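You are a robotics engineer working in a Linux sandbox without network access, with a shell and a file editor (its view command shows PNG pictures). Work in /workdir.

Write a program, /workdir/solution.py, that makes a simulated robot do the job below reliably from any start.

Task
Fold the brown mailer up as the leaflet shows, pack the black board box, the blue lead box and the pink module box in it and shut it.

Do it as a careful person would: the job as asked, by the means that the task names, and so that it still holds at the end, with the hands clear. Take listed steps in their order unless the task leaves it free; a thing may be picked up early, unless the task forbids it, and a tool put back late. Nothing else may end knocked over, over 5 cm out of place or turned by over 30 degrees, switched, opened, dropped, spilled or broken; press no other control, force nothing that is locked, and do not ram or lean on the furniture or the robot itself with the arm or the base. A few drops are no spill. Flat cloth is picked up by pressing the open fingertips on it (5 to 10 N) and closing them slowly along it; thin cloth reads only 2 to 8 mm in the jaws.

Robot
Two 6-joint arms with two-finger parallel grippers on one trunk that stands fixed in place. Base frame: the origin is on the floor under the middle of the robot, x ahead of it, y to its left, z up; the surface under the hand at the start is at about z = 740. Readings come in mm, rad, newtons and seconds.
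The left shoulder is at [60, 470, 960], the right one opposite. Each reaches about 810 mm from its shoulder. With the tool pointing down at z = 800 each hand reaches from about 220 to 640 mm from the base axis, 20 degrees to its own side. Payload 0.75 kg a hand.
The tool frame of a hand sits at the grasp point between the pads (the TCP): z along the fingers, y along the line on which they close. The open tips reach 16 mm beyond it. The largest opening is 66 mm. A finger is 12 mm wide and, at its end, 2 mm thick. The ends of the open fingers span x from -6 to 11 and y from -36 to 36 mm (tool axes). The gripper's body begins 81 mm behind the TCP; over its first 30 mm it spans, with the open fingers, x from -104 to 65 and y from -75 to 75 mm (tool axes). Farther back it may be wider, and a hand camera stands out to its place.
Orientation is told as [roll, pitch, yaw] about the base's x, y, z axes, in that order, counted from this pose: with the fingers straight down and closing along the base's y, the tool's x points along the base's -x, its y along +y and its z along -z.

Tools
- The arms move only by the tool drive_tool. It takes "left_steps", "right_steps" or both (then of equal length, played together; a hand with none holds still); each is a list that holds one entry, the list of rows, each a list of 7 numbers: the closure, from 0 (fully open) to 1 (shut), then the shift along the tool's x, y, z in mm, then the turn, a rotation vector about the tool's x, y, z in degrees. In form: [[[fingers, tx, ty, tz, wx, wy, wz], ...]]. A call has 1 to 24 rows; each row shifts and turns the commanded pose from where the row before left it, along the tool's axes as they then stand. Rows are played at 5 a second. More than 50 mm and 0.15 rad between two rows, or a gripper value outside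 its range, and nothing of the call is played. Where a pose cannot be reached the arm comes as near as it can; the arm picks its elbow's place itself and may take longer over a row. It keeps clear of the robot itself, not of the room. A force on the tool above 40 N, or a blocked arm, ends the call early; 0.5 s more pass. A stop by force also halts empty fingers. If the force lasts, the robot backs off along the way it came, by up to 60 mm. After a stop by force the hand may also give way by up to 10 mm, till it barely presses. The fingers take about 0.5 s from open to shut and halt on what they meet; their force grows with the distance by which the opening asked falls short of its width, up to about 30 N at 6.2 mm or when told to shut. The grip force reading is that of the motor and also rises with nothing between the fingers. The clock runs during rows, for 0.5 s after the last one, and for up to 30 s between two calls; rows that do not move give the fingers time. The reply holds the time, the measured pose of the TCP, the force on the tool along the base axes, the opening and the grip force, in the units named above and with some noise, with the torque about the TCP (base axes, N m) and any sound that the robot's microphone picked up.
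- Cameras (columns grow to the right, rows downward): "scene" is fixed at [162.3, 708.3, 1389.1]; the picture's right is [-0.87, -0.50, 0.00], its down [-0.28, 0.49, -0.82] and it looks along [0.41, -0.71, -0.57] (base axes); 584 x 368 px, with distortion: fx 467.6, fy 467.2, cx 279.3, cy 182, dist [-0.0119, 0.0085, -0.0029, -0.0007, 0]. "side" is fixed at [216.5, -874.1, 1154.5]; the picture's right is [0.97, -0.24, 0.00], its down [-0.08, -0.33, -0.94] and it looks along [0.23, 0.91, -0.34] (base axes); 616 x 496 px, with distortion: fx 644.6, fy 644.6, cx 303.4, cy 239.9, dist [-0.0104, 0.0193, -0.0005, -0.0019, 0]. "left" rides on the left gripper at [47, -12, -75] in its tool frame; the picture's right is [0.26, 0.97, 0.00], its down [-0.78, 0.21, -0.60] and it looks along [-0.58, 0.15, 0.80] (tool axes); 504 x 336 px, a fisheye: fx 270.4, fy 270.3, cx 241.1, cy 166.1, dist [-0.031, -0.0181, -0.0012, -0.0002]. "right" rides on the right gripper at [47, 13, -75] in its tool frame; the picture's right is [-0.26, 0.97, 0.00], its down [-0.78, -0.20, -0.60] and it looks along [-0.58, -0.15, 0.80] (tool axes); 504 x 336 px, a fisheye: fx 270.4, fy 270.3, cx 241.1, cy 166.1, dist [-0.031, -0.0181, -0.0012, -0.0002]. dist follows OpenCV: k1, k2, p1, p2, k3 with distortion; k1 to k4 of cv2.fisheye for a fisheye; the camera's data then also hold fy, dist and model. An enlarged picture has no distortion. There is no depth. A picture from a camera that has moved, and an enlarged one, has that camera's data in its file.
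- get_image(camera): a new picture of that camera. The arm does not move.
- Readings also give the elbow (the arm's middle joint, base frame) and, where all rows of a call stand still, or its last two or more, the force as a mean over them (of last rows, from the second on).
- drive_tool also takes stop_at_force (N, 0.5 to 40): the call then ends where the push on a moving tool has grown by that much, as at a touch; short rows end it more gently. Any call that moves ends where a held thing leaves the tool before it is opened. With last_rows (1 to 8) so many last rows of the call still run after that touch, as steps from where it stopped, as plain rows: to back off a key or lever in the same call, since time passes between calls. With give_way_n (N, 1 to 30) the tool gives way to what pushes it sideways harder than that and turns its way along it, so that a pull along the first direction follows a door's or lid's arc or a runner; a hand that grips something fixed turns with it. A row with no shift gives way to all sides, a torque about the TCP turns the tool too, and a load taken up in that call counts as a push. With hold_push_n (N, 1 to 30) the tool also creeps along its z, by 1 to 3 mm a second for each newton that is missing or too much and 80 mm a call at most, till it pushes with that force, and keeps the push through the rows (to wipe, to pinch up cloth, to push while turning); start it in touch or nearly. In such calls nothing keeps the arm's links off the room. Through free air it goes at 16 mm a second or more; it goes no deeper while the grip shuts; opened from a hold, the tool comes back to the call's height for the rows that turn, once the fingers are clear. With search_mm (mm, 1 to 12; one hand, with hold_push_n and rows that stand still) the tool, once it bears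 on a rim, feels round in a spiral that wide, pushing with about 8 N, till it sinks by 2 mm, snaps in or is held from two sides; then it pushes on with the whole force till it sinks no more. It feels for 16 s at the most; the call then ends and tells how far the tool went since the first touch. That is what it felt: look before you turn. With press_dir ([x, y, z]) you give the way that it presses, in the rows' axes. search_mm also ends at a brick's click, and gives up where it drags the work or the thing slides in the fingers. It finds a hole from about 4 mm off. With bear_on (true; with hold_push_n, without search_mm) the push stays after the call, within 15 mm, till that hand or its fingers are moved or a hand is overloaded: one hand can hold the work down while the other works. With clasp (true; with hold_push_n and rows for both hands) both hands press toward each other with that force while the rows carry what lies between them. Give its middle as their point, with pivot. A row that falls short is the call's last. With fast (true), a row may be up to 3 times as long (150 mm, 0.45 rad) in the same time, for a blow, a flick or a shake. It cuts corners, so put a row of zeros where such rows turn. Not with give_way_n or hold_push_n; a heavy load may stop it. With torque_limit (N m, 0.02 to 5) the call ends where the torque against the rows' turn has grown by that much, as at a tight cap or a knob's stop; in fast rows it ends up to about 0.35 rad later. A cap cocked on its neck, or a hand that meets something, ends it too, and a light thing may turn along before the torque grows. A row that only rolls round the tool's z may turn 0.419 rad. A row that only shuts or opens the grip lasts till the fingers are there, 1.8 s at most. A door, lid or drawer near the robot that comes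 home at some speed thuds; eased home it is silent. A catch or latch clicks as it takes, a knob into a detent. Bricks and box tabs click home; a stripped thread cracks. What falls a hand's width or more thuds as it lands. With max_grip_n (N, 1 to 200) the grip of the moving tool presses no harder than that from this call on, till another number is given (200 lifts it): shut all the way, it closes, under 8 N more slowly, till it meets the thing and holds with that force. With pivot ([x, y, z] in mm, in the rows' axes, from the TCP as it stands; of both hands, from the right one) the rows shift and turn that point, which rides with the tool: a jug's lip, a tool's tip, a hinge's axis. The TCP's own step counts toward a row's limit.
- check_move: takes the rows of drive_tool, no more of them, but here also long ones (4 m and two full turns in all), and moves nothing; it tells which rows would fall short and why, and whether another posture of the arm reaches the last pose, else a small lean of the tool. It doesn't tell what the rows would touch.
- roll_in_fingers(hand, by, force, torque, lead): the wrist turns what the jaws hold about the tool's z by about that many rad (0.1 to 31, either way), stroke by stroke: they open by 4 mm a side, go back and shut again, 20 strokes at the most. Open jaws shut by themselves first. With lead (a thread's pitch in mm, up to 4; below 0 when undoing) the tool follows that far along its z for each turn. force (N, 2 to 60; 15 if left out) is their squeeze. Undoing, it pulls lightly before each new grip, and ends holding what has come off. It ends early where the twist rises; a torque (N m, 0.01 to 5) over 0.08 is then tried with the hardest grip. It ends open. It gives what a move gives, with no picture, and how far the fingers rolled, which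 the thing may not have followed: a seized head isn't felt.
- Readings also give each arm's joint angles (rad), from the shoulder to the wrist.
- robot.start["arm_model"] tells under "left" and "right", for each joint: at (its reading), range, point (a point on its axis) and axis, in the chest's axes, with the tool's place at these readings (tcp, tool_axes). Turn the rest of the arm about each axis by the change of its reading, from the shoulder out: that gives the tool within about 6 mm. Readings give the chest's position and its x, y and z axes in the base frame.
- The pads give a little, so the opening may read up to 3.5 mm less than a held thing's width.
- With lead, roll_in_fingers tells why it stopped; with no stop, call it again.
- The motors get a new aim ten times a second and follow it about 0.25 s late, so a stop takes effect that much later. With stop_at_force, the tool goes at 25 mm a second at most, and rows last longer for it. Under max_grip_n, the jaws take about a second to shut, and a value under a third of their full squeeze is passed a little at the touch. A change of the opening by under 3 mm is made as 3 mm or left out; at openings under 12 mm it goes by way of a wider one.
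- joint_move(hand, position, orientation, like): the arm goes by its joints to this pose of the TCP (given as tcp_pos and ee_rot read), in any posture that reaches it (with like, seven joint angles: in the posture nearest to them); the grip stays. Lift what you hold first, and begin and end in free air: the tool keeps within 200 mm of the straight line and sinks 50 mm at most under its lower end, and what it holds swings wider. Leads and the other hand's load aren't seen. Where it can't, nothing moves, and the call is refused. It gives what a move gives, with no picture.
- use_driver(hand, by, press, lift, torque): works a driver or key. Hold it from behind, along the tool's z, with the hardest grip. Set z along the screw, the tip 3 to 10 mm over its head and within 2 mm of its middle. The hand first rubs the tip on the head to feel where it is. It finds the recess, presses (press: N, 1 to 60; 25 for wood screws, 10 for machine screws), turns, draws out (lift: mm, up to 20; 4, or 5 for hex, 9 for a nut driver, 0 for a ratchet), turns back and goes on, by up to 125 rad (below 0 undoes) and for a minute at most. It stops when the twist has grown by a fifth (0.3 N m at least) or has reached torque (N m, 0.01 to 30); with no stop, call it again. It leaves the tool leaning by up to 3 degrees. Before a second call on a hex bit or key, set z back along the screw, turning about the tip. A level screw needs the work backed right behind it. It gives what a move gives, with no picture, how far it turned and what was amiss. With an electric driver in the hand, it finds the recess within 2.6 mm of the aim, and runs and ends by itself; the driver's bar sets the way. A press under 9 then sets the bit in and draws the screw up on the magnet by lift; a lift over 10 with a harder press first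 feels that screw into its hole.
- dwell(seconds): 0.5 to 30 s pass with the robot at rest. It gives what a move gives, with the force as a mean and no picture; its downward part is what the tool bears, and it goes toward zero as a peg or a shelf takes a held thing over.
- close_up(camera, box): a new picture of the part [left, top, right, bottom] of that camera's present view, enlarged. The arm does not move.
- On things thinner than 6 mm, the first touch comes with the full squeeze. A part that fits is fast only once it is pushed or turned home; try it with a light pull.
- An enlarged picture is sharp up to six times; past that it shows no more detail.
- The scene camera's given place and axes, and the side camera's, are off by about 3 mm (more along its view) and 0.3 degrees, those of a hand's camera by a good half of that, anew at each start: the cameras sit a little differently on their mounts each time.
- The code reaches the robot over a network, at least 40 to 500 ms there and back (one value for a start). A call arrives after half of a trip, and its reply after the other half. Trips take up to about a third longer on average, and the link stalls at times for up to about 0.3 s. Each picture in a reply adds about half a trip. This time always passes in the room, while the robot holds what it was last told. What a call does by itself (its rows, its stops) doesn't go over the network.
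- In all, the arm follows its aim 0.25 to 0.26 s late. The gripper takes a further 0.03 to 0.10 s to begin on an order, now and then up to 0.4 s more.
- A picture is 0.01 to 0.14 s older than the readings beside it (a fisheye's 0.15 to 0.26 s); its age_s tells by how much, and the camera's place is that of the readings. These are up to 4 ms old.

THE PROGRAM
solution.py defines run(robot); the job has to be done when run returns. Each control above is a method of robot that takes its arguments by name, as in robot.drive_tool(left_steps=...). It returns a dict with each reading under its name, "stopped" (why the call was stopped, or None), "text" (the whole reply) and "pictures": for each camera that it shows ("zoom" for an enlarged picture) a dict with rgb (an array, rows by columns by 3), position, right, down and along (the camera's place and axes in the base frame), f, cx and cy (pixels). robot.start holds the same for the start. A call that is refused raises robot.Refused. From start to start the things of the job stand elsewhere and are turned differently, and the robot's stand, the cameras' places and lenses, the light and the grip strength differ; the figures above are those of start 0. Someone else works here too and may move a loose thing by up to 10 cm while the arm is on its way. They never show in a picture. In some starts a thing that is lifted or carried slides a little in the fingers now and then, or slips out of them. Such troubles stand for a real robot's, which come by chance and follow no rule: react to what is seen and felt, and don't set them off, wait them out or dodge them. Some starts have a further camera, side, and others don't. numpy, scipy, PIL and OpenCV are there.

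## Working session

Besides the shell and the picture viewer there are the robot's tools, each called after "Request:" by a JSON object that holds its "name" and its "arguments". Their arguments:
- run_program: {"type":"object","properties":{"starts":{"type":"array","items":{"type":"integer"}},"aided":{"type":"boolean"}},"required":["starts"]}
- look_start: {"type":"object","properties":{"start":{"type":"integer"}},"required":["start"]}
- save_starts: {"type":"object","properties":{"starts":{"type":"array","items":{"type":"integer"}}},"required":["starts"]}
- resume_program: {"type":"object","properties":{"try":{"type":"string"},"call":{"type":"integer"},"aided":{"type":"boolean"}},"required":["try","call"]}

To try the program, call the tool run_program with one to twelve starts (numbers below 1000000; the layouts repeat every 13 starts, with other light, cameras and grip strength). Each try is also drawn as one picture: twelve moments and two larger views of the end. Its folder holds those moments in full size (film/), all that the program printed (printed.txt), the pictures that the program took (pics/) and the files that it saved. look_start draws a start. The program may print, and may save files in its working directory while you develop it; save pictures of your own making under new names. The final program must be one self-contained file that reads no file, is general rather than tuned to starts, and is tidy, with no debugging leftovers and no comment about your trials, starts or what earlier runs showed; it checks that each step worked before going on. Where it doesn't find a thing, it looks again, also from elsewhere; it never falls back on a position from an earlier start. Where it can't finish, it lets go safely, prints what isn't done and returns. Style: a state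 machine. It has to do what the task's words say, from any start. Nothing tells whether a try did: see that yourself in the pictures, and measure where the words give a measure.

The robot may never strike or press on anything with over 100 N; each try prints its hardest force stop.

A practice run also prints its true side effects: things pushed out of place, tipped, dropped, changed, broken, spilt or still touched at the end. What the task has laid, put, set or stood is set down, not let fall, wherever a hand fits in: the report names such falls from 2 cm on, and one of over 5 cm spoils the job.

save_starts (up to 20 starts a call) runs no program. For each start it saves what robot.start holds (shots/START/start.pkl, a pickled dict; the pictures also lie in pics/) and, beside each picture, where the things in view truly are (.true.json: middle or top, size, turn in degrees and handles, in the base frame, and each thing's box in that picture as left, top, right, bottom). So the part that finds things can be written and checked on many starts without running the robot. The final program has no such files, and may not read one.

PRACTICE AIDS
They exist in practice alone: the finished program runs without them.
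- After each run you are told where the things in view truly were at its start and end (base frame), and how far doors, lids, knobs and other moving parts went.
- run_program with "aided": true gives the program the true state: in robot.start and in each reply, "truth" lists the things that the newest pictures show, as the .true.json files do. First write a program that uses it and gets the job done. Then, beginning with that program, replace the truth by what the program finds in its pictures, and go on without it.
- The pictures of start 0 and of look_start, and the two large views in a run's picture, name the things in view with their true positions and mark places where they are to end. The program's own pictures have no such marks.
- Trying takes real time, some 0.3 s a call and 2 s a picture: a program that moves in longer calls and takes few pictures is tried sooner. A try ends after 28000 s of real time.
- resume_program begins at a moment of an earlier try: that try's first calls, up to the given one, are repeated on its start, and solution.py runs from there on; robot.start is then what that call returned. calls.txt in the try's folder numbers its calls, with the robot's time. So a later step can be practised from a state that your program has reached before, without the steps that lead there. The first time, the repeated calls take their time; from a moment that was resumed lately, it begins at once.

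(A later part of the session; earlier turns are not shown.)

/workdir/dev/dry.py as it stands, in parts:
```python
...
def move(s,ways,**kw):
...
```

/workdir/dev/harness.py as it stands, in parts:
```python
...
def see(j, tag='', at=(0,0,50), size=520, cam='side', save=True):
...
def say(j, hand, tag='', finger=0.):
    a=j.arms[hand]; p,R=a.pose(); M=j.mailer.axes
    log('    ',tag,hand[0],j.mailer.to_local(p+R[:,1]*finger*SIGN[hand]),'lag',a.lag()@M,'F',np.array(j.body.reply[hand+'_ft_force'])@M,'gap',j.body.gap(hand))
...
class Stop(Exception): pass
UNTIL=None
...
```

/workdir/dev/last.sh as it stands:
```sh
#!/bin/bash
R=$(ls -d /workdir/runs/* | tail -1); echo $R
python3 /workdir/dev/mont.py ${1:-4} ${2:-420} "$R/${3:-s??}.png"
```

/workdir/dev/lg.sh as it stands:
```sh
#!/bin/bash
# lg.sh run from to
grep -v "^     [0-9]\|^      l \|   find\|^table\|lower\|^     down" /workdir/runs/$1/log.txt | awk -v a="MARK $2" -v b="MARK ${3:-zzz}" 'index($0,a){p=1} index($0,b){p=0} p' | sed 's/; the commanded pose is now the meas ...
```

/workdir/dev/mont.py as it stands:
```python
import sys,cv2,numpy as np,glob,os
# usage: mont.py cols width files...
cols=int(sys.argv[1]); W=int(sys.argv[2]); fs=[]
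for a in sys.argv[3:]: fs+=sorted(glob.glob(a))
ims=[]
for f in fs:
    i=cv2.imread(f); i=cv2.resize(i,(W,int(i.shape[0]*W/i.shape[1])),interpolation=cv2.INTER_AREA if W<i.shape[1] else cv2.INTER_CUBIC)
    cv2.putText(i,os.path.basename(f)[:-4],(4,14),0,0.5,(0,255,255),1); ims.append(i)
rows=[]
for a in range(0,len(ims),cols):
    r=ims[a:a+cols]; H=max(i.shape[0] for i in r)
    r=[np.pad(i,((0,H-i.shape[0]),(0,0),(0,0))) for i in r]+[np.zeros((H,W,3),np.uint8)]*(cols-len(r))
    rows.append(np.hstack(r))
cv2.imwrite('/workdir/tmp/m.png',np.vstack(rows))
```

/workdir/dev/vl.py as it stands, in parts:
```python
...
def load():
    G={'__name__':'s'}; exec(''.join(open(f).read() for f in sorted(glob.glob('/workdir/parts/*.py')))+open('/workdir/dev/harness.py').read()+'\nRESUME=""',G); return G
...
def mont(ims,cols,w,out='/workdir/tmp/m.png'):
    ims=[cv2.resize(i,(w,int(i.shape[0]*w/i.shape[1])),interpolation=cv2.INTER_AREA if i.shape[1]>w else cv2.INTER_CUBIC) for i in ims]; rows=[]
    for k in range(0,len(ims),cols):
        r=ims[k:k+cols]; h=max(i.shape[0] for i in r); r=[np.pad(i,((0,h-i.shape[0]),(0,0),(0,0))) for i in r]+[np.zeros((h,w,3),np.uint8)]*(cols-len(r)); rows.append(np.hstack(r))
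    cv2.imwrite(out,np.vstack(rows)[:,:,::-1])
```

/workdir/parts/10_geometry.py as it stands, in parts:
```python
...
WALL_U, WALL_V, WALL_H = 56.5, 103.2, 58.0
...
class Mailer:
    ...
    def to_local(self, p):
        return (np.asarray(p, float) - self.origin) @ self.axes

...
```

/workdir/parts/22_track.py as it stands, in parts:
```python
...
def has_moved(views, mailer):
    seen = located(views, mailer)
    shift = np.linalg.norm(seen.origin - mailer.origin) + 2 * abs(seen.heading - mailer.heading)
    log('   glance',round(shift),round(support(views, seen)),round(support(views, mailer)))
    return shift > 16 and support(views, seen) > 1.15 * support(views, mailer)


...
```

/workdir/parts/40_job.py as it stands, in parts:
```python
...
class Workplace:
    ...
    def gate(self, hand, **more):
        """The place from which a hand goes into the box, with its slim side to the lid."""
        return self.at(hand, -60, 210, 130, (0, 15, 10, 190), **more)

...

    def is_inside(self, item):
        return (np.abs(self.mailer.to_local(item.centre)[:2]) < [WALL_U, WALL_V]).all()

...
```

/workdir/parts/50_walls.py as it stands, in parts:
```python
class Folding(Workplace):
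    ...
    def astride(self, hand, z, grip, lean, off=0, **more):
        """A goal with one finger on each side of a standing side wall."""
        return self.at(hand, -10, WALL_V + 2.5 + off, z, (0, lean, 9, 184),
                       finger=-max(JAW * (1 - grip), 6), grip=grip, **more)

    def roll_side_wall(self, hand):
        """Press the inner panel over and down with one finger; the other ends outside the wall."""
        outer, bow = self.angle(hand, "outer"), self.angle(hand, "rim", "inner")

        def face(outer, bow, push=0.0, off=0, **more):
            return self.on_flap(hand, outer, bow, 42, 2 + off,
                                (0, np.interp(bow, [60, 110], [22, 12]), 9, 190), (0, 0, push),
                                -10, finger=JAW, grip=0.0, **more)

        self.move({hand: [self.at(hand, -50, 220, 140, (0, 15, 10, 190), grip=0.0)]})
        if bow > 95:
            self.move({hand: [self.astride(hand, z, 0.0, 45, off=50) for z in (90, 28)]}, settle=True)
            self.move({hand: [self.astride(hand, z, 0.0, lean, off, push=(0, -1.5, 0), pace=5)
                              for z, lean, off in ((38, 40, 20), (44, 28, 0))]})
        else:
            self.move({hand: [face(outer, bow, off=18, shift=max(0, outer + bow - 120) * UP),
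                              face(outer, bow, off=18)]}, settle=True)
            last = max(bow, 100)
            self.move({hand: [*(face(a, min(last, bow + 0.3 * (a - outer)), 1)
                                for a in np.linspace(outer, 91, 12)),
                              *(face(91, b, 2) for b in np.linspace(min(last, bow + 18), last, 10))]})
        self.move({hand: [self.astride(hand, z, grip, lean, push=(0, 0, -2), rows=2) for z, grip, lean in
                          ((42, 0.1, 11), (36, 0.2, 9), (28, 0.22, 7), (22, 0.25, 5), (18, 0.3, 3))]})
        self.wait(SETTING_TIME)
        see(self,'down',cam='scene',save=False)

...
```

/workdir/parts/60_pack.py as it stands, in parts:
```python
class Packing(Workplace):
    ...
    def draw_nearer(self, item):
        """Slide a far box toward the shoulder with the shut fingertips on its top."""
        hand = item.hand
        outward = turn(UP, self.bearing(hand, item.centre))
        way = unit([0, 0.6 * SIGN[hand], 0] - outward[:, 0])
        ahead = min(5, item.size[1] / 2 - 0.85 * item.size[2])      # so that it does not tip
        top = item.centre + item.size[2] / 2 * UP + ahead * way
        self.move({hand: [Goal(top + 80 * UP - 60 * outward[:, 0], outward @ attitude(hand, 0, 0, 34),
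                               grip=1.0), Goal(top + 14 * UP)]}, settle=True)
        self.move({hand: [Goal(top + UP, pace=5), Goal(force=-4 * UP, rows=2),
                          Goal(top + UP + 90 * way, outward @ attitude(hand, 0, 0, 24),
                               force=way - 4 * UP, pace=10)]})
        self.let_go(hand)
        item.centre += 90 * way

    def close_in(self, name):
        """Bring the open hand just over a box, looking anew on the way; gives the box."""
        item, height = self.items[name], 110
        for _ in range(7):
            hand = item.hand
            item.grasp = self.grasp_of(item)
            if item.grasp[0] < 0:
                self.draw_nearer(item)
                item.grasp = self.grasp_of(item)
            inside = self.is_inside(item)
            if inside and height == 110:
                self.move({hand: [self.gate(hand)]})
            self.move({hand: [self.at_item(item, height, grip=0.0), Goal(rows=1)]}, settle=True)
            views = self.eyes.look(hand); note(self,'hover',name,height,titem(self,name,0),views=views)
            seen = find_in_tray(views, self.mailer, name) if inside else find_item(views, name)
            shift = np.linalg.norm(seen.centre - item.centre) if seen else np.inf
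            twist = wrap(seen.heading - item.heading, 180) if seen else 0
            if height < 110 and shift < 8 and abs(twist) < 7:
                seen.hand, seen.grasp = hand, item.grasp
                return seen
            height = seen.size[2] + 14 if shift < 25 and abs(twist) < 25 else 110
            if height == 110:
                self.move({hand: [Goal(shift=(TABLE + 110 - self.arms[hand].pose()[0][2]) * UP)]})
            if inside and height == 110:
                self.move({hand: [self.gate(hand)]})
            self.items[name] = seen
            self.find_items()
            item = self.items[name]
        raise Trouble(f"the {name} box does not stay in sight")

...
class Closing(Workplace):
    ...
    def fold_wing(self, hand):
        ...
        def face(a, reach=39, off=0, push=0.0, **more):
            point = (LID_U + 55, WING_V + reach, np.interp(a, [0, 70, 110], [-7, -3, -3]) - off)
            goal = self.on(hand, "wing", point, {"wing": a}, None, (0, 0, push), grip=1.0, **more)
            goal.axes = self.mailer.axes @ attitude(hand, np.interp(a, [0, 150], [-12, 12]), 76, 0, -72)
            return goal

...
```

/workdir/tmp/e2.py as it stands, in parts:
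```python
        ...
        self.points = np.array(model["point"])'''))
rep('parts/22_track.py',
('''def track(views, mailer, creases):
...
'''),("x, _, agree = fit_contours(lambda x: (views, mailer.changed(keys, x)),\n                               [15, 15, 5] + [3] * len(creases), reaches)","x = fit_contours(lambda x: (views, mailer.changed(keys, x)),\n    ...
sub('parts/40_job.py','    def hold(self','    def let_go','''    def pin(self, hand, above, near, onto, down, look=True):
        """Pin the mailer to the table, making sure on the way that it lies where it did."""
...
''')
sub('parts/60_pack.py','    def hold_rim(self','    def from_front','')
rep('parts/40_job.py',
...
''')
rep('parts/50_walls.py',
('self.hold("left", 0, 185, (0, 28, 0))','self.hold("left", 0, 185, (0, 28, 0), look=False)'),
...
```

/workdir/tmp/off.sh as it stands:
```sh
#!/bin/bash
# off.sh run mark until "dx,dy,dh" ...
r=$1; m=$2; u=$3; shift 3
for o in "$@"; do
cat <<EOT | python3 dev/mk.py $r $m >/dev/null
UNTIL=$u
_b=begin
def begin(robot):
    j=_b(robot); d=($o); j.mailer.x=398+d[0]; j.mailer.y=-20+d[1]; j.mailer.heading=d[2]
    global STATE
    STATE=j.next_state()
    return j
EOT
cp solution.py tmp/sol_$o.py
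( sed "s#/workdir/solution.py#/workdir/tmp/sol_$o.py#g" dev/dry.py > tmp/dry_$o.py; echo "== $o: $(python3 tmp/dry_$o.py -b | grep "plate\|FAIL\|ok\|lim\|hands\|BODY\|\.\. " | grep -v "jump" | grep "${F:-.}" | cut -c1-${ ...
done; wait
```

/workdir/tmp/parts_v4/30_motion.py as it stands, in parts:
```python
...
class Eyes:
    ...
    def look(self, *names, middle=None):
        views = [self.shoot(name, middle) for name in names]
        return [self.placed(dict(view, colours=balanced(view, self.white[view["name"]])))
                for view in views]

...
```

```bash
cd /workdir && python3 dev/dry.py -b -v | grep "roll\|FAIL" | cut -c1-170;  awk '/MARK pack_pink1/{p=1} /MARK recover3/{p=0} p' runs/065*/log.txt | grep -v "GLANCE\|^table\|tray" | sed 's/^ *//; s/ | .*//' | cut -c1-120
```

```text
do_side_wall:1980>roll_side_wall:1454 {'l': array([  43.,    5.,  120.,    1.,   38., -131.])}
do_side_wall:1980>roll_side_wall:1456 {'l': array([ 37.,  29., 119.,  96.,  28., 131.])}
DRY FAIL Trouble('the place [391.  84. 784.] is out of reach') [('run', 2130), ('work', 1819), ('oops', 2111), ('work', 1815), ('do_side_wall', 1980), ('roll_side_wall', 
MARK pack_pink1 657 t=1503
glance 0 74381 74381
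lower r [ 9.2 -2.7 39.4] lag [ 1.7 -4.7 -5.5] F [-2.9 -3.9  1.3] gap 0.0
lower r [ 7.2  5.4 35. ] lag [ 1.9 -0.8 -2.5] F [-2.1 -3.6  0.5] gap 0.0
lower r [ 9.8  0.  10.5] lag [ 4.7 -2.3 -3. ] F [-0.4  0.4 -0.2] gap 0.0
hover pink 110 ('true', [403.0, -421.0, 757.0], -172.0, 0)
find pink 1.0 (array([ 399.7, -419.9,  757. ]), 9, 34.0)
hover pink 48.0 ('true', [403.0, -421.0, 757.0], -172.0, 0)
find pink 0.7 (array([ 400. , -419.7,  757. ]), 9, 34.0)
lower r [  10.9 -398.    25.6] lag [-1.5  0.9 -0.6] F [-2.8 -0.8  1.3] gap 66.0
lower r [  13.9 -397.7   18.9] lag [0.8 1.5 0.3] F [-2.8  0.2  1.9] gap 66.0
picked r [  15.  -396.9   19.8] lag [3.4 1.4 1.8] F [-1.3  0.1 -1.5] gap 41.3
! 694 ['stopped in row 12 (right hand): the held thing left the tool; the commanded pose is now the measured one']
TROUBLE the arm was stopped: stopped in row 12 (right hand): the held thing left the tool; the commanded pose is now the
MARK recover2 694 t=1574
LOOK 711 401 -20 -1.0 err -4.5 0.6 -0.0
items black [  8.  -55.9  12. ] 3 t0 blue [10.1 52.2 13. ] -4 t0
MARK search2 711 t=1600
inbox ['pink']
inbox ['pink']
inbox ['pink']
inbox ['pink']
find pink 2.7 (array([ 386.1, -166.6,  757. ]), 0, 34.0)
MARK pack_pink2 731 t=1641
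glance 3 59526 59438
lower r [10.8 -2.7 40.3] lag [ 2.5 -2.7 -1. ] F [-0.6 -0.   0.8] gap 0.0
lower r [ 4.7  4.2 31.8] lag [ 0.2 -0.  -1.1] F [-1.9 -3.9  1.4] gap 0.0
lower r [ 8.3  0.2 12.1] lag [ 1.4 -1.4 -0.1] F [-0.7  1.1  1.5] gap 0.0
hover pink 110 ('true', [389.0, -166.0, 757.0], -1.0, 0)
find pink 2.4 (array([ 384.9, -165.6,  757. ]), -1, 34.0)
hover pink 48.0 ('true', [389.0, -166.0, 757.0], -1.0, 0)
find pink 2.1 (array([ 384.4, -166.5,  757. ]), 0, 34.0)
lower r [ -18.  -145.6   27.9] lag [ 1.1 -1.3  0.8] F [-1.8 -3.7  1.6] gap 65.6
lower r [ -20.5 -145.9   18.7] lag [ 0.  -0.8  1.5] F [-0.1 -0.6  1.9] gap 65.6
picked r [ -19.3 -143.7   19.4] lag [0.2 2.7 1.4] F [-1.2 -1.3  0.9] gap 41.3
glance 15 40586 26028
lower r [-2.9 -0.6 75.4] lag [ 0.3 -1.5 -0. ] F [-0.1  0.6  0.9] gap 41.3
lower r [-0.7  2.  61.5] lag [ 1.6 -1.  -1.5] F [-2.4 -3.6  0.5] gap 41.3
lower r [-4.4  2.4 48.9] lag [-0.9 -0.  -2.6] F [0.1 0.1 0.7] gap 41.3
lower r [-2.   5.1 41.6] lag [-0.9  3.6  5. ] F [-0.8  1.2  6.8] gap 41.3
TROUBLE something is in the way of the hand ['do_pack', 'put', 'lower']
```

```bash
cd /workdir && python3 - <<'EOF'
import sys; sys.path.insert(0,'dev'); from ed import *
rep('parts/22_track.py',("shift > 16 and","shift > 8 and"))
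rep('parts/60_pack.py',("""            if item.grasp[0] < 0:
""","""            inside = self.is_inside(item)
            if not inside and (item.grasp[0] < 0 or self.is_inside(item, 55)):
"""),("""            inside = self.is_inside(item)
            if inside and height == 110:
                self.move({hand: [self.gate(hand)]})
            self.move({hand: [self.at_item""","""            if inside and height == 110:
                self.move({hand: [self.gate(hand)]})
            self.move({hand: [self.at_item"""),
('"""Slide a far box toward the shoulder with the shut fingertips on its top."""','"""Slide a box that lies far off, or hard by the mailer, toward the shoulder."""'))
rep('parts/40_job.py',("def is_inside(self, item):\n        return (np.abs(self.mailer.to_local(item.centre)[:2]) < [WALL_U, WALL_V]).all()","def is_inside(self, item, margin=0):\n        return (np.abs(self.mailer.to_local(item.centre)[:2]) - [WALL_U, WALL_V] < margin).all()"))
EOF
cat <<'EOF' | python3 dev/mk.py 065_start12 wing_left1
SEE=True; UNTIL='wing_left2'
_b=begin
def begin(r):
    j=_b(r); om=j.move
    def mv(ways,**k):
        g=ways.get('left',[])
        if len(g)==28:
            for i in range(0,28,4):
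                om({'left':g[i:i+4]}); say(j,'left',str(i)); see(j,'sw',size=260,at=(40,100,110),cam='scene')
            raise Stop()
        else: om(ways,**k)
    j.move=mv
    return j
EOF
```

```text
065_start12 call 850
```

Request:
{"name": "resume_program", "arguments": {"try": "065_start12", "call": 850, "aided": true}}

```text
start 12: the program ran to its end; ended at 2180 s after 253 calls; force stops 1, the hardest at 44 N; side effects: none; picture: runs/067_start12/film.png
truly, at the start (base frame, mm): brown mailer middle [429.0, -142.0, 741.0], turned -4.0 degrees; black board box middle [290.0, -478.0, 749.0], turned -31.0 degrees; brown mailer inside top [429.0, -138.0, 743.0], turned -4.0 degrees; blue lead box middle [525.0, 289.0, 750.0], turned 37.0 degrees; pink module box middle [280.0, -291.0, 757.0], turned 112.0 degrees; brown mailer left lid wing middle [327.0, 35.0, 741.0], turned to 0.0 degrees (shut 90.0, open 0.0); brown mailer lid middle [440.0, 27.0, 741.0], turned to -0.0 degrees (shut 90.0, open 0.0); brown mailer tuck flap middle [445.0, 107.0, 741.0], turned to -0.0 degrees (shut 90.0, open 0.0); brown mailer left back ear middle [310.0, -50.0, 741.0], turned to 0.0 degrees (shut 90.0, open 0.0); brown mailer back wall middle [435.0, -56.0, 741.0], turned to -0.0 degrees (shut 90.0, open 0.0); brown mailer left front ear middle [299.0, -218.0, 741.0], turned to -0.0 degrees (shut 90.0, open 0.0); brown mailer left outer wall middle [297.0, -134.0, 741.0], turned to -0.0 degrees (shut 90.0, open 0.0); brown mailer right lid wing middle [553.0, 21.0, 741.0], turned to 0.0 degrees (shut 90.0, open 0.0); brown mailer left wall top middle [265.0, -132.0, 741.0], turned to 0.0 degrees (shut 90.0, open 0.0); brown mailer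 front wall middle [424.0, -227.0, 741.0], turned to 0.0 degrees (shut 90.0, open 0.0); brown mailer left inner wall middle [233.0, -130.0, 741.0], turned to 0.0 degrees (shut 90.0, open 0.0)
truly, at the end (base frame, mm): brown mailer middle [475.0, -1.0, 741.0], turned -58.0 degrees; black board box middle [445.0, 60.0, 752.0], turned -148.0 degrees; brown mailer inside top [478.0, 1.0, 743.0], turned -58.0 degrees; blue lead box middle [482.0, 13.0, 753.0], turned 31.0 degrees; pink module box middle [363.0, -216.0, 757.0], turned -2.0 degrees; brown mailer right lid wing middle [578.0, -70.0, 855.0], turned to 2.2 degrees (shut 90.0, open 0.0); brown mailer right wall top middle [528.0, -86.0, 799.0], turned to 92.1 degrees (shut 90.0, open 0.0); brown mailer left lid wing middle [460.0, 123.0, 855.0], turned to -1.1 degrees (shut 90.0, open 0.0); brown mailer left wall top middle [422.0, 84.0, 799.0], turned to 93.0 degrees (shut 90.0, open 0.0); brown mailer right outer wall middle [530.0, -89.0, 771.0], turned to 89.5 degrees (shut 90.0, open 0.0); brown mailer right inner wall middle [526.0, -83.0, 771.0], turned to 87.2 degrees (shut 90.0, open 0.0); brown mailer left outer wall middle [420.0, 87.0, 771.0], turned to 89.5 degrees (shut 90.0, open 0.0); brown mailer right front ear middle [501.0, -103.0, 769.0], turned to 89.5 degrees (shut 90.0, open 0.0); brown mailer tuck flap middle [513.0, 23.0, 934.0], turned to -0.6 degrees (shut 90.0, open 0.0); brown mailer lid middle [519.0, 26.0, 854.0], turned to 5.9 degrees (shut 90.0, open 0.0); brown mailer back wall middle [523.0, 29.0, 771.0], turned to 89.2 degrees (shut 90.0, open 0.0)
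truly, parts that move: brown mailer left lid wing turns from 90 (shut) to 0 (open) degrees: 0 at the start, -1.5 to 0.1 on the way, -1.1 at the end; brown mailer lid turns from 90 (shut) to 0 (open) degrees: -0 at the start, -2.1 to 13.9 on the way, 5.9 at the end; brown mailer tuck flap turns from 90 (shut) to 0 (open) degrees: -0 at the start, -0.6 to 0.1 on the way, -0.6 at the end; brown mailer left back ear turns from 90 (shut) to 0 (open) degrees: 0 at the start, 0 to 89.5 on the way, 89.5 at the end; brown mailer back wall turns from 90 (shut) to 0 (open) degrees: -0 at the start, -0 to 91.3 on the way, 89.2 at the end; brown mailer left front ear turns from 90 (shut) to 0 (open) degrees: -0 at the start, -0 to 89.5 on the way, 89.5 at the end; brown mailer left outer wall turns from 90 (shut) to 0 (open) degrees: -0 at the start, -0 to 90.4 on the way, 89.5 at the end; brown mailer right lid wing turns from 90 (shut) to 0 (open) degrees: 0 at the start, -3.7 to 45.6 on the way, 2.2 at the end
trouble: the mailer has been moved
trouble: the mailer has been moved
trouble: the mailer has been moved
trouble: the mailer has been moved
trouble: the place [ 551. -109.  840.] is out of reach
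trouble: the place [ 551. -109.  840.] is out of reach
trouble: the place [ 552. -110.  840.] is out of reach
trouble: the place [ 553. -113.  840.] is out of reach
Not done: the step centre (398, -20) failed. The mailer is not shut yet.
recover4 recover5 recover6 recover7 recover8 recover9 recover10 .. centre_39811
```

```bash
cd /workdir && grep -v "GLANCE\|glance" runs/067*/log.txt | sed 's/^ *//; s/ back=[0-9]* / /; s/[LR][BF]E=[0-9]* //g; s/[LR][IOR]=[0-9]* //g; s/front=[0-9]* //' | cut -c1-120; grep "wing from\|swept" runs/065*/log.txt runs/064_start1[69]/log.txt | cut -d: -f2| cut -c1-100; dev/last.sh 4 400
```

```text
MARK wing_left1 850 t=0
MARK recover4 856 t=1848
LOOK 873 408 15 -0.2 err -5.3 1.2 -0.2 lid=11(9) LW=0(-1) | RW=12
items black [ 8. 66. 12.] -1 t0 blue [14.  7. 13.] 0 t0
MARK centre_3984 873 t=1876
MARK recover5 892 t=1901
LOOK 908 422 11 8.2 err -4.7 1.5 0.2 | lid=6
items black [ 7.3 66.6 12. ] 0 t0 blue [14.3  8.1 13. ] 0 t0
MARK centre_3985 908 t=1922
MARK recover6 925 t=1941
LOOK 941 448 11 18.8 err 3.4 3.9 0.8 | lid=6
items black [ 6.8 66.1 12. ] -1 t0 blue [12.9  7.4 13. ] -1 t0
MARK centre_3986 941 t=1963
MARK recover7 960 t=1983
LOOK 976 468 4 32.3 err -4.3 1.5 0.3 | lid=6
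items black [ 8.  65.7 12. ] 0 t0 blue [13.7  6.8 13. ] -1 t0
MARK centre_3987 976 t=2004
TROUBLE the place [ 551. -109.  840.] is out of reach ['do_centre', 'slide', 'hold_rim', 'pin', 'mv', 'move', 'plan', 'l
MARK recover8 990 t=2020
LOOK 1006 468 4 32.2 err -4.9 1.9 0.2 | lid=6
items black [ 7.7 67.1 12. ] 0 t0 blue [14.2  7.6 13. ] -1 t0
MARK centre_3988 1006 t=2044
TROUBLE the place [ 551. -109.  840.] is out of reach ['do_centre', 'slide', 'hold_rim', 'pin', 'mv', 'move', 'plan', 'l
MARK recover9 1019 t=2058
LOOK 1035 468 3 32.3 err -4.6 1.3 0.3 | lid=6
items black [ 7.2 66.3 12. ] 0 t0 blue [13.7  6.8 13. ] -1 t0
MARK centre_3989 1035 t=2082
TROUBLE the place [ 552. -110.  840.] is out of reach ['do_centre', 'slide', 'hold_rim', 'pin', 'mv', 'move', 'plan', 'l
MARK recover10 1049 t=2098
LOOK 1065 470 0 32.1 err -4.7 1.3 0.1 | lid=6
items black [ 6.9 67.6 12. ] 0 t0 blue [13.4  8.2 13. ] -1 t0
MARK centre_39810 1065 t=2122
TROUBLE the place [ 553. -113.  840.] is out of reach ['do_centre', 'slide', 'hold_rim', 'pin', 'mv', 'move', 'plan', 'l
MARK recover11 1079 t=2137
LOOK 1095 470 0 32.1 err -4.7 1.3 0.1 | lid=6
items black [ 6.9 67.6 12. ] 0 t0 blue [13.4  8.2 13. ] -1 t0
MARK centre_39811 1095 t=2161
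real 205.80013251304626
     wing from -5 r [  85.6 -127.8  114.5] lag [-0.   0.5  0.2] F [ 2.8  0.9 -2.2] gap 0.0
     swept r [ 37.9 -58.8 116.5] lag [2.2 0.4 1.9] F [-1.6 -2.3  2.8] gap 0.0
     wing from 0 l [ 83.1 130.7 110.4] lag [-1.2  0.2 -3. ] F [ 4.5 -0.9 -2.6] gap 0.0
     swept l [ 62.1  82.  115.4] lag [24.5 22.8  0. ] F [-2.2  8.9  3.1] gap 0.0
     wing from 35 l [ 47.8 135.4 113.9] lag [-0.2 -0.9  0.1] F [ 2.3 -1.4 -1.9] gap 0.0
     swept l [ 31.6  58.9 111. ] lag [ 2.1 -0.3 -0.7] F [-4.6  3.4  1.2] gap 0.0
     wing from -4 r [  85.7 -129.2  113.9] lag [ 0.7 -0.7 -0.2] F [ 2.1 -0.5 -2.2] gap 0.0
     swept r [ 40.3 -59.4 112.6] lag [ 5.  -0.2 -2.2] F [-3.5 -3.1  2.2] gap 0.0
     wing from 0 l [ 83.9 131.  113.1] lag [ 0.1  0.4 -0.2] F [ 3.9  0.1 -2.8] gap 0.0
     swept l [ 42.1  59.9 116.4] lag [4.9 0.8 0.9] F [-3.4  2.1  2. ] gap 0.0
     wing from -5 r [  86.8 -127.4  113.6] lag [ 1.3  0.7 -0.5] F [ 4.2  0.4 -2.3] gap 0.0
     swept r [ 40.  -56.2 113.8] lag [ 4.9  3.  -1. ] F [-3.5 -1.4  1.8] gap 0.0
     wing from 0 l [ 85.7 129.8 116.8] lag [ 2.4 -0.8  3.4] F [ 3.9 -1.5 -2.2] gap 0.0
     swept l [ 40.6  58.8 119.3] lag [ 3.9 -0.4  4. ] F [-3.3  3.3  1.9] gap 0.0
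/workdir/runs/067_start12Traceback (most recent call last):
  File "/workdir/dev/mont.py", line 14, in <module>
    cv2.imwrite('/workdir/tmp/m.png',np.vstack(rows))
                                     ~~~~~~~~~^^^^^^
    return _nx.concatenate(arrs, 0, dtype=dtype, casting=casting)
           ~~~~~~~~~~~~~~~^^^^^^^^^^^^^^^^^^^^^^^^^^^^^^^^^^^^^^^
ValueError: need at least one array to concatenate
```

View /workdir/tmp/m.png

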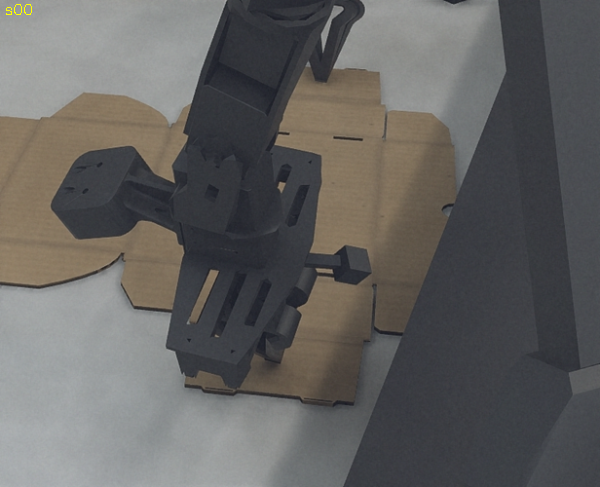

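```bash
cd /workdir && awk '/MARK centre_3985/{p=1} /MARK recover6/{p=0} p' runs/067*/log.txt | grep -v GLANCE | cut -c1-140; python3 - <<'EOF'
import sys; sys.path.insert(0,'dev'); from vl import *
G=load(); ims=[]
for f in sorted(glob.glob('runs/067_start12/look09[01-2]*.pk')):
    d=look(G,f)
    if d['tag']=='GLANCE':
        print(f[-8:],d['truth'].get('brown mailer',{}).get('centre'),d['truth'].get('brown mailer',{}).get('yaw')); ims.append([c['rgb'] for c in d['views'] if c['name'] in('scene','side')])
mont([i[0] for i in ims]+[i[1] for i in ims],len(ims),450)
EOF
```

```text
MARK centre_3985 908 t=1922
   glance 3 82400 80661
   glance 3 79311 77722
   glance 53 71115 48118
TROUBLE the mailer has been moved ['do_centre', 'slide', 'hold_rim', 'pin', 'glance']
k0913.pk [427.0, 10.0, 741.0] -82.0
k0920.pk [427.0, 10.0, 742.0] -82.0
k0925.pk [442.0, 7.0, 741.0] -73.0
```

View /workdir/tmp/m.png

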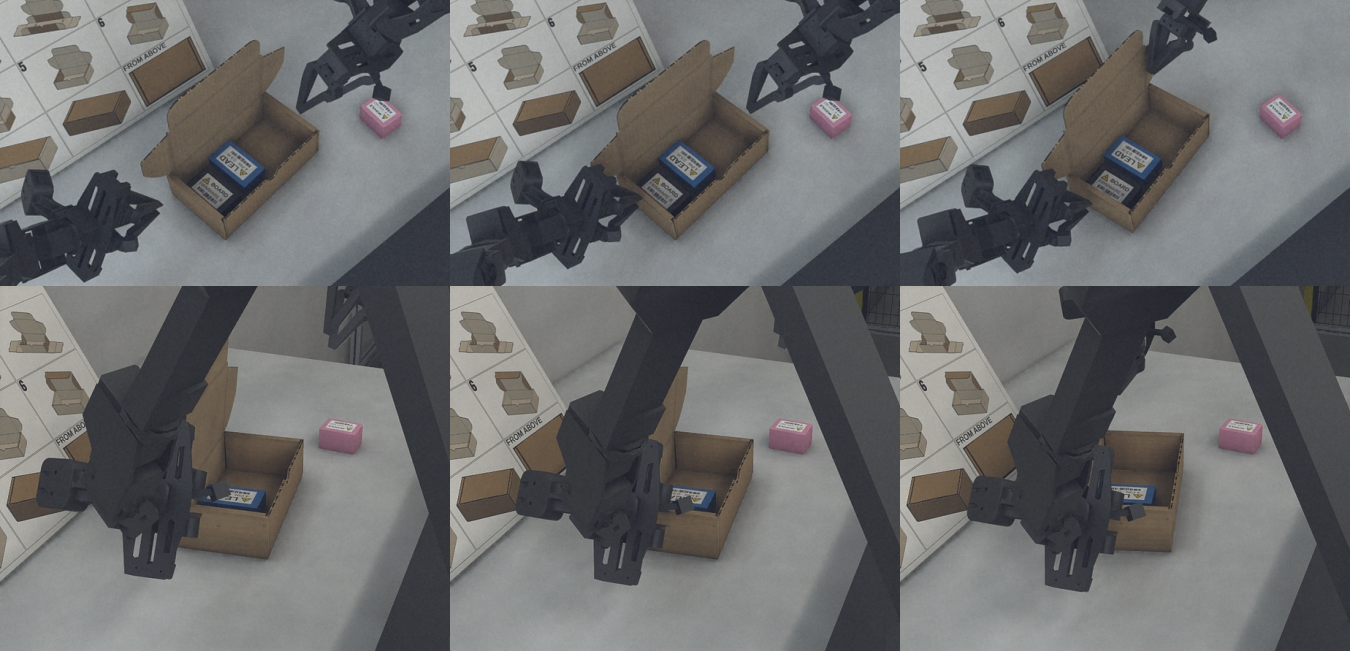

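```bash
cd /workdir && python3 - <<'EOF'
import sys; sys.path.insert(0,'dev'); from ed import *
rep('parts/50_walls.py',("""self.astride(hand, z, 0.0, 45, off=50) for z in (90, 28)]}, settle=True)
            self.move({hand: [self.astride(hand, z, 0.0, lean, off, push=(0, -1.5, 0), pace=5)
                              for z, lean, off in ((38, 40, 20), (44, 28, 0))]})
""","""self.astride(hand, z, 0.0, 25, off=50) for z in (90, 37)]}, settle=True)
            self.move({hand: [self.astride(hand, 46, 0.0, 25, push=(0, -1.5, 0), pace=5)]})
"""))
rep('parts/60_pack.py',("np.interp(a, [0, 150], [-12, 12]), 76","np.interp(a, [0, 70, 150], [-26, -8, 12]), 76"))
EOF
F="plate\|FAIL\|ok\|lim\|wing" tmp/off.sh 064_start19 wing_right1 "'lid'" 24,27,0 24,-27,0 24,0,8 24,0,-8 -24,27,0 0,0,0; echo "SEE=True; UNTIL='pack'" | python3 dev/mk.py 064_start15 side_wall_left2; python3 dev/dry.py -b -v | grep "roll\|FAIL" | cut -c1-170;
```

```text
== 24,27,0: dry ok;
== 24,-27,0: dry ok;
== 0,0,0: dry ok;
== -24,27,0: dry ok;
== 24,0,8: dry ok;
== 24,0,-8: dry ok;
064_start15 call 469
do_side_wall:1979>roll_side_wall:1454 {'l': array([  43.,    5.,  120.,    1.,   38., -131.])}
do_side_wall:1979>roll_side_wall:1456 {'l': array([  45.,   28.,  108.,   23.,   23., -155.])}
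do_side_wall:1979>roll_side_wall:1457 {'l': array([  49.,   32.,   98.,   15.,   27., -142.])}
do_side_wall:1979>roll_side_wall:1465 hands 21 {'l': array([  55.,   43.,   81.,  -12.,   49., -118.])}
```

Request:
{"name": "resume_program", "arguments": {"try": "064_start15", "call": 469, "aided": true}}

```text
start 15: the program ran to its end; ended at 1889 s after 264 calls; force stops 0; side effects: none; picture: runs/068_start15/film.png
truly, at the start (base frame, mm): brown mailer middle [335.0, -128.0, 741.0], turned -59.0 degrees; black board box middle [342.0, -472.0, 749.0], turned 70.0 degrees; brown mailer inside top [339.0, -126.0, 743.0], turned -59.0 degrees; blue lead box middle [451.0, 279.0, 750.0], turned -8.0 degrees; pink module box middle [538.0, -342.0, 757.0], turned -135.0 degrees; brown mailer left wall top middle [252.0, 14.0, 741.0], turned to 0.0 degrees (shut 90.0, open 0.0); brown mailer left outer wall middle [268.0, -14.0, 741.0], turned to -0.0 degrees (shut 90.0, open 0.0); brown mailer left inner wall middle [235.0, 41.0, 741.0], turned to 0.0 degrees (shut 90.0, open 0.0); brown mailer left back ear middle [344.0, 22.0, 741.0], turned to 0.0 degrees (shut 90.0, open 0.0); brown mailer left front ear middle [200.0, -64.0, 741.0], turned to -0.0 degrees (shut 90.0, open 0.0); brown mailer left lid wing middle [425.0, 56.0, 741.0], turned to 0.0 degrees (shut 90.0, open 0.0); brown mailer back wall middle [409.0, -85.0, 741.0], turned to -0.0 degrees (shut 90.0, open 0.0); brown mailer front wall middle [262.0, -172.0, 741.0], turned to 0.0 degrees (shut 90.0, open 0.0); brown mailer lid middle [481.0, -42.0, 741.0], turned to -0.0 degrees (shut 90.0, open 0.0); brown mailer right inner wall middle [435.0, -298.0, 741.0], turned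 to 0.0 degrees (shut 90.0, open 0.0); brown mailer right front ear middle [326.0, -279.0, 741.0], turned to -0.0 degrees (shut 90.0, open 0.0)
truly, at the end (base frame, mm): brown mailer middle [397.0, -26.0, 741.0], turned -86.0 degrees; black board box middle [342.0, -472.0, 749.0], turned 70.0 degrees; brown mailer inside top [401.0, -26.0, 743.0], turned -86.0 degrees; blue lead box middle [458.0, 345.0, 750.0], turned 12.0 degrees; pink module box middle [541.0, -417.0, 757.0], turned 6.0 degrees; brown mailer left wall top middle [389.0, 113.0, 790.0], turned to 38.7 degrees (shut 90.0, open 0.0); brown mailer left inner wall middle [390.0, 86.0, 802.0], turned to 71.9 degrees (shut 90.0, open 0.0); brown mailer right wall top middle [404.0, -126.0, 799.0], turned to 92.2 degrees (shut 90.0, open 0.0); brown mailer right lid wing middle [462.0, -136.0, 855.0], turned to -3.7 degrees (shut 90.0, open 0.0); brown mailer left lid wing middle [447.0, 90.0, 855.0], turned to 0.1 degrees (shut 90.0, open 0.0); brown mailer left outer wall middle [390.0, 95.0, 764.0], turned to 51.3 degrees (shut 90.0, open 0.0); brown mailer right outer wall middle [404.0, -130.0, 771.0], turned to 89.5 degrees (shut 90.0, open 0.0); brown mailer left front ear middle [359.0, 69.0, 769.0], turned to 96.1 degrees (shut 90.0, open 0.0); brown mailer right inner wall middle [403.0, -122.0, 771.0], turned to 87.0 degrees (shut 90.0, open 0.0); brown mailer right back ear middle [435.0, -124.0, 769.0], turned to 89.5 degrees (shut 90.0, open 0.0); brown mailer left back ear middle [423.0, 77.0, 769.0], turned to 87.3 degrees (shut 90.0, open 0.0)
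truly, parts that move: brown mailer left wall top turns from 90 (shut) to 0 (open) degrees: 0 at the start, 0 to 65.3 on the way, 38.7 at the end; brown mailer left outer wall turns from 90 (shut) to 0 (open) degrees: -0 at the start, -0 to 90.5 on the way, 51.3 at the end; brown mailer left inner wall turns from 90 (shut) to 0 (open) degrees: 0 at the start, 0 to 120.6 on the way, 71.9 at the end; brown mailer left back ear turns from 90 (shut) to 0 (open) degrees: 0 at the start, 0 to 94.9 on the way, 87.3 at the end; brown mailer left front ear turns from 90 (shut) to 0 (open) degrees: -0 at the start, -0 to 96.2 on the way, 96.1 at the end; brown mailer left lid wing turns from 90 (shut) to 0 (open) degrees: 0 at the start, 0 to 0.1 on the way, 0.1 at the end; brown mailer back wall turns from 90 (shut) to 0 (open) degrees: -0 at the start, -0 to 89.8 on the way, 89.8 at the end; brown mailer front wall turns from 90 (shut) to 0 (open) degrees: 0 at the start, 0 to 89.6 on the way, 89.6 at the end
Not done: the step side_wall left failed. The mailer is not shut and these boxes are not packed: black, blue, pink.
side_wall_left2 side_wall_left3 side_wall_left4 side_wall_left5 side_wall_left6 .. side_wall_left6
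```

```bash
cd /workdir && W=170 dev/lg.sh 068_start15 side_wall_left2 | grep -v "GLANCE\|glance" | sed 's/^ *//; s/ back=.* LI=/ LI=/; s/ RBE=.*//' | head -40
```

```text
MARK side_wall_left2 469 t=0
T  down (400.0, -20.0, 741.0, 2.0, 0) LI=93 LO=84 LR=43
! 493 ['stopped in row 8 (left hand): the held thing left the tool']
pinch l [-10.2  97.4  23.9] lag [-0.6 -2.3  0.8] F [ 1.6 -4.6  0.4] gap 8.5
T  pinch (400.0, -21.0, 741.0, 2.0, 0) LI=120 LO=90 LR=60
slid l [-12.4  98.2   8.9] lag [-2.8 -1.5 -1.2] F [ 0.8 -2.3 10.9] gap 9.2
T  slid (398.0, -21.0, 741.0, 3.0, 0) LI=117 LO=90 LR=63
pinch l [-9.7 96.8 24. ] lag [-0.1 -3.   0.9] F [ 3.4 -7.7  0.2] gap 8.7
T  pinch (398.0, -22.0, 741.0, 3.0, 0) LI=119 LO=90 LR=60
slid l [-10.   96.4  14.4] lag [-0.4 -3.3  4.3] F [ 1.2 -1.5 17.6] gap 9.4
T  slid (397.0, -22.0, 741.0, 3.0, 0) LI=115 LO=90 LR=65
pinch l [-10.1  95.9  24.7] lag [-0.5 -3.9  1.6] F [ 4.2 -8.4 -0.8] gap 8.7
T  pinch (397.0, -23.0, 741.0, 3.0, 0) LI=119 LO=90 LR=60
slid l [-10.4  96.   17.7] lag [-0.8 -3.7  7.6] F [ 2.2 -0.6 23.3] gap 9.2
T  slid (397.0, -23.0, 741.0, 3.0, 0) LI=114 LO=90 LR=65
pinch l [-9.5 95.6 25.3] lag [ 0.1 -4.1  2.2] F [ 3.8 -7.9  0.2] gap 8.7
T  pinch (397.0, -23.0, 741.0, 3.0, 0) LI=119 LO=90 LR=60
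slid l [-9.7 96.  17.2] lag [-0.2 -3.7  7.1] F [ 2.3 -1.8 22.9] gap 9.2
T  slid (396.0, -23.0, 741.0, 3.0, 0) LI=115 LO=90 LR=65
seat l [-4.2 85.9 68.8] lag [ 0.8 -0.1  7.8] F [-4.8  5.3 21.6] gap 0.0
LOOK 532 402 -25 3.2 err 5.0 -2.5 0.2 LO=51(50) LR=-1(40) LI=112(71) | RI=87
MARK side_wall_left3 532 t=1388
T  down (397.0, -24.0, 741.0, 3.0, 0) LI=95 LO=85 LR=43
pinch l [-9.9 98.  21.8] lag [-0.4 -1.7 -1.2] F [ 3.5 -6.6 -3.7] gap 9.0
T  pinch (397.0, -24.0, 741.0, 3.0, 0) LI=120 LO=90 LR=60
slid l [-9.7 97.8 19.5] lag [-0.1 -1.9  9.5] F [-2.5  4.  23.3] gap 9.2
T  slid (397.0, -24.0, 741.0, 3.0, 0) LI=117 LO=90 LR=63
pinch l [-10.6  97.5  23.6] lag [-1.  -2.2  0.5] F [ 3.6 -5.6 -0.1] gap 8.5
T  pinch (397.0, -24.0, 741.0, 3.0, 0) LI=120 LO=90 LR=60
slid l [-10.9  97.8  11.7] lag [-1.3 -1.9  1.6] F [ 2.7 -2.2 17.1] gap 9.4
T  slid (397.0, -24.0, 741.0, 3.0, 0) LI=116 LO=90 LR=64
! 567 ['stopped in row 8 (left hand): the held thing left the tool']
pinch l [-10.2  97.5  25.1] lag [-0.6 -2.2  2. ] F [ 0.3 -1.7  3.5] gap 8.7
T  pinch (397.0, -24.0, 741.0, 3.0, 0) LI=119 LO=90 LR=61
slid l [-10.9  96.9  14.1] lag [-1.3 -2.8  4.1] F [ 1.7 -1.9 21.1] gap 9.2
T  slid (397.0, -25.0, 741.0, 3.0, 0) LI=115 LO=90 LR=65
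pinch l [-8.2 96.9 24.9] lag [ 1.4 -2.8  1.8] F [ 2.6 -6.2  0. ] gap 8.5
T  pinch (396.0, -25.0, 741.0, 3.0, 0) LI=119 LO=90 LR=60
slid l [-9.4 96.4 16.9] lag [ 0.2 -3.3  6.9] F [ 2.3 -2.4 22.2] gap 9.2
T  slid (396.0, -25.0, 741.0, 3.0, 0) LI=115 LO=90 LR=65
```

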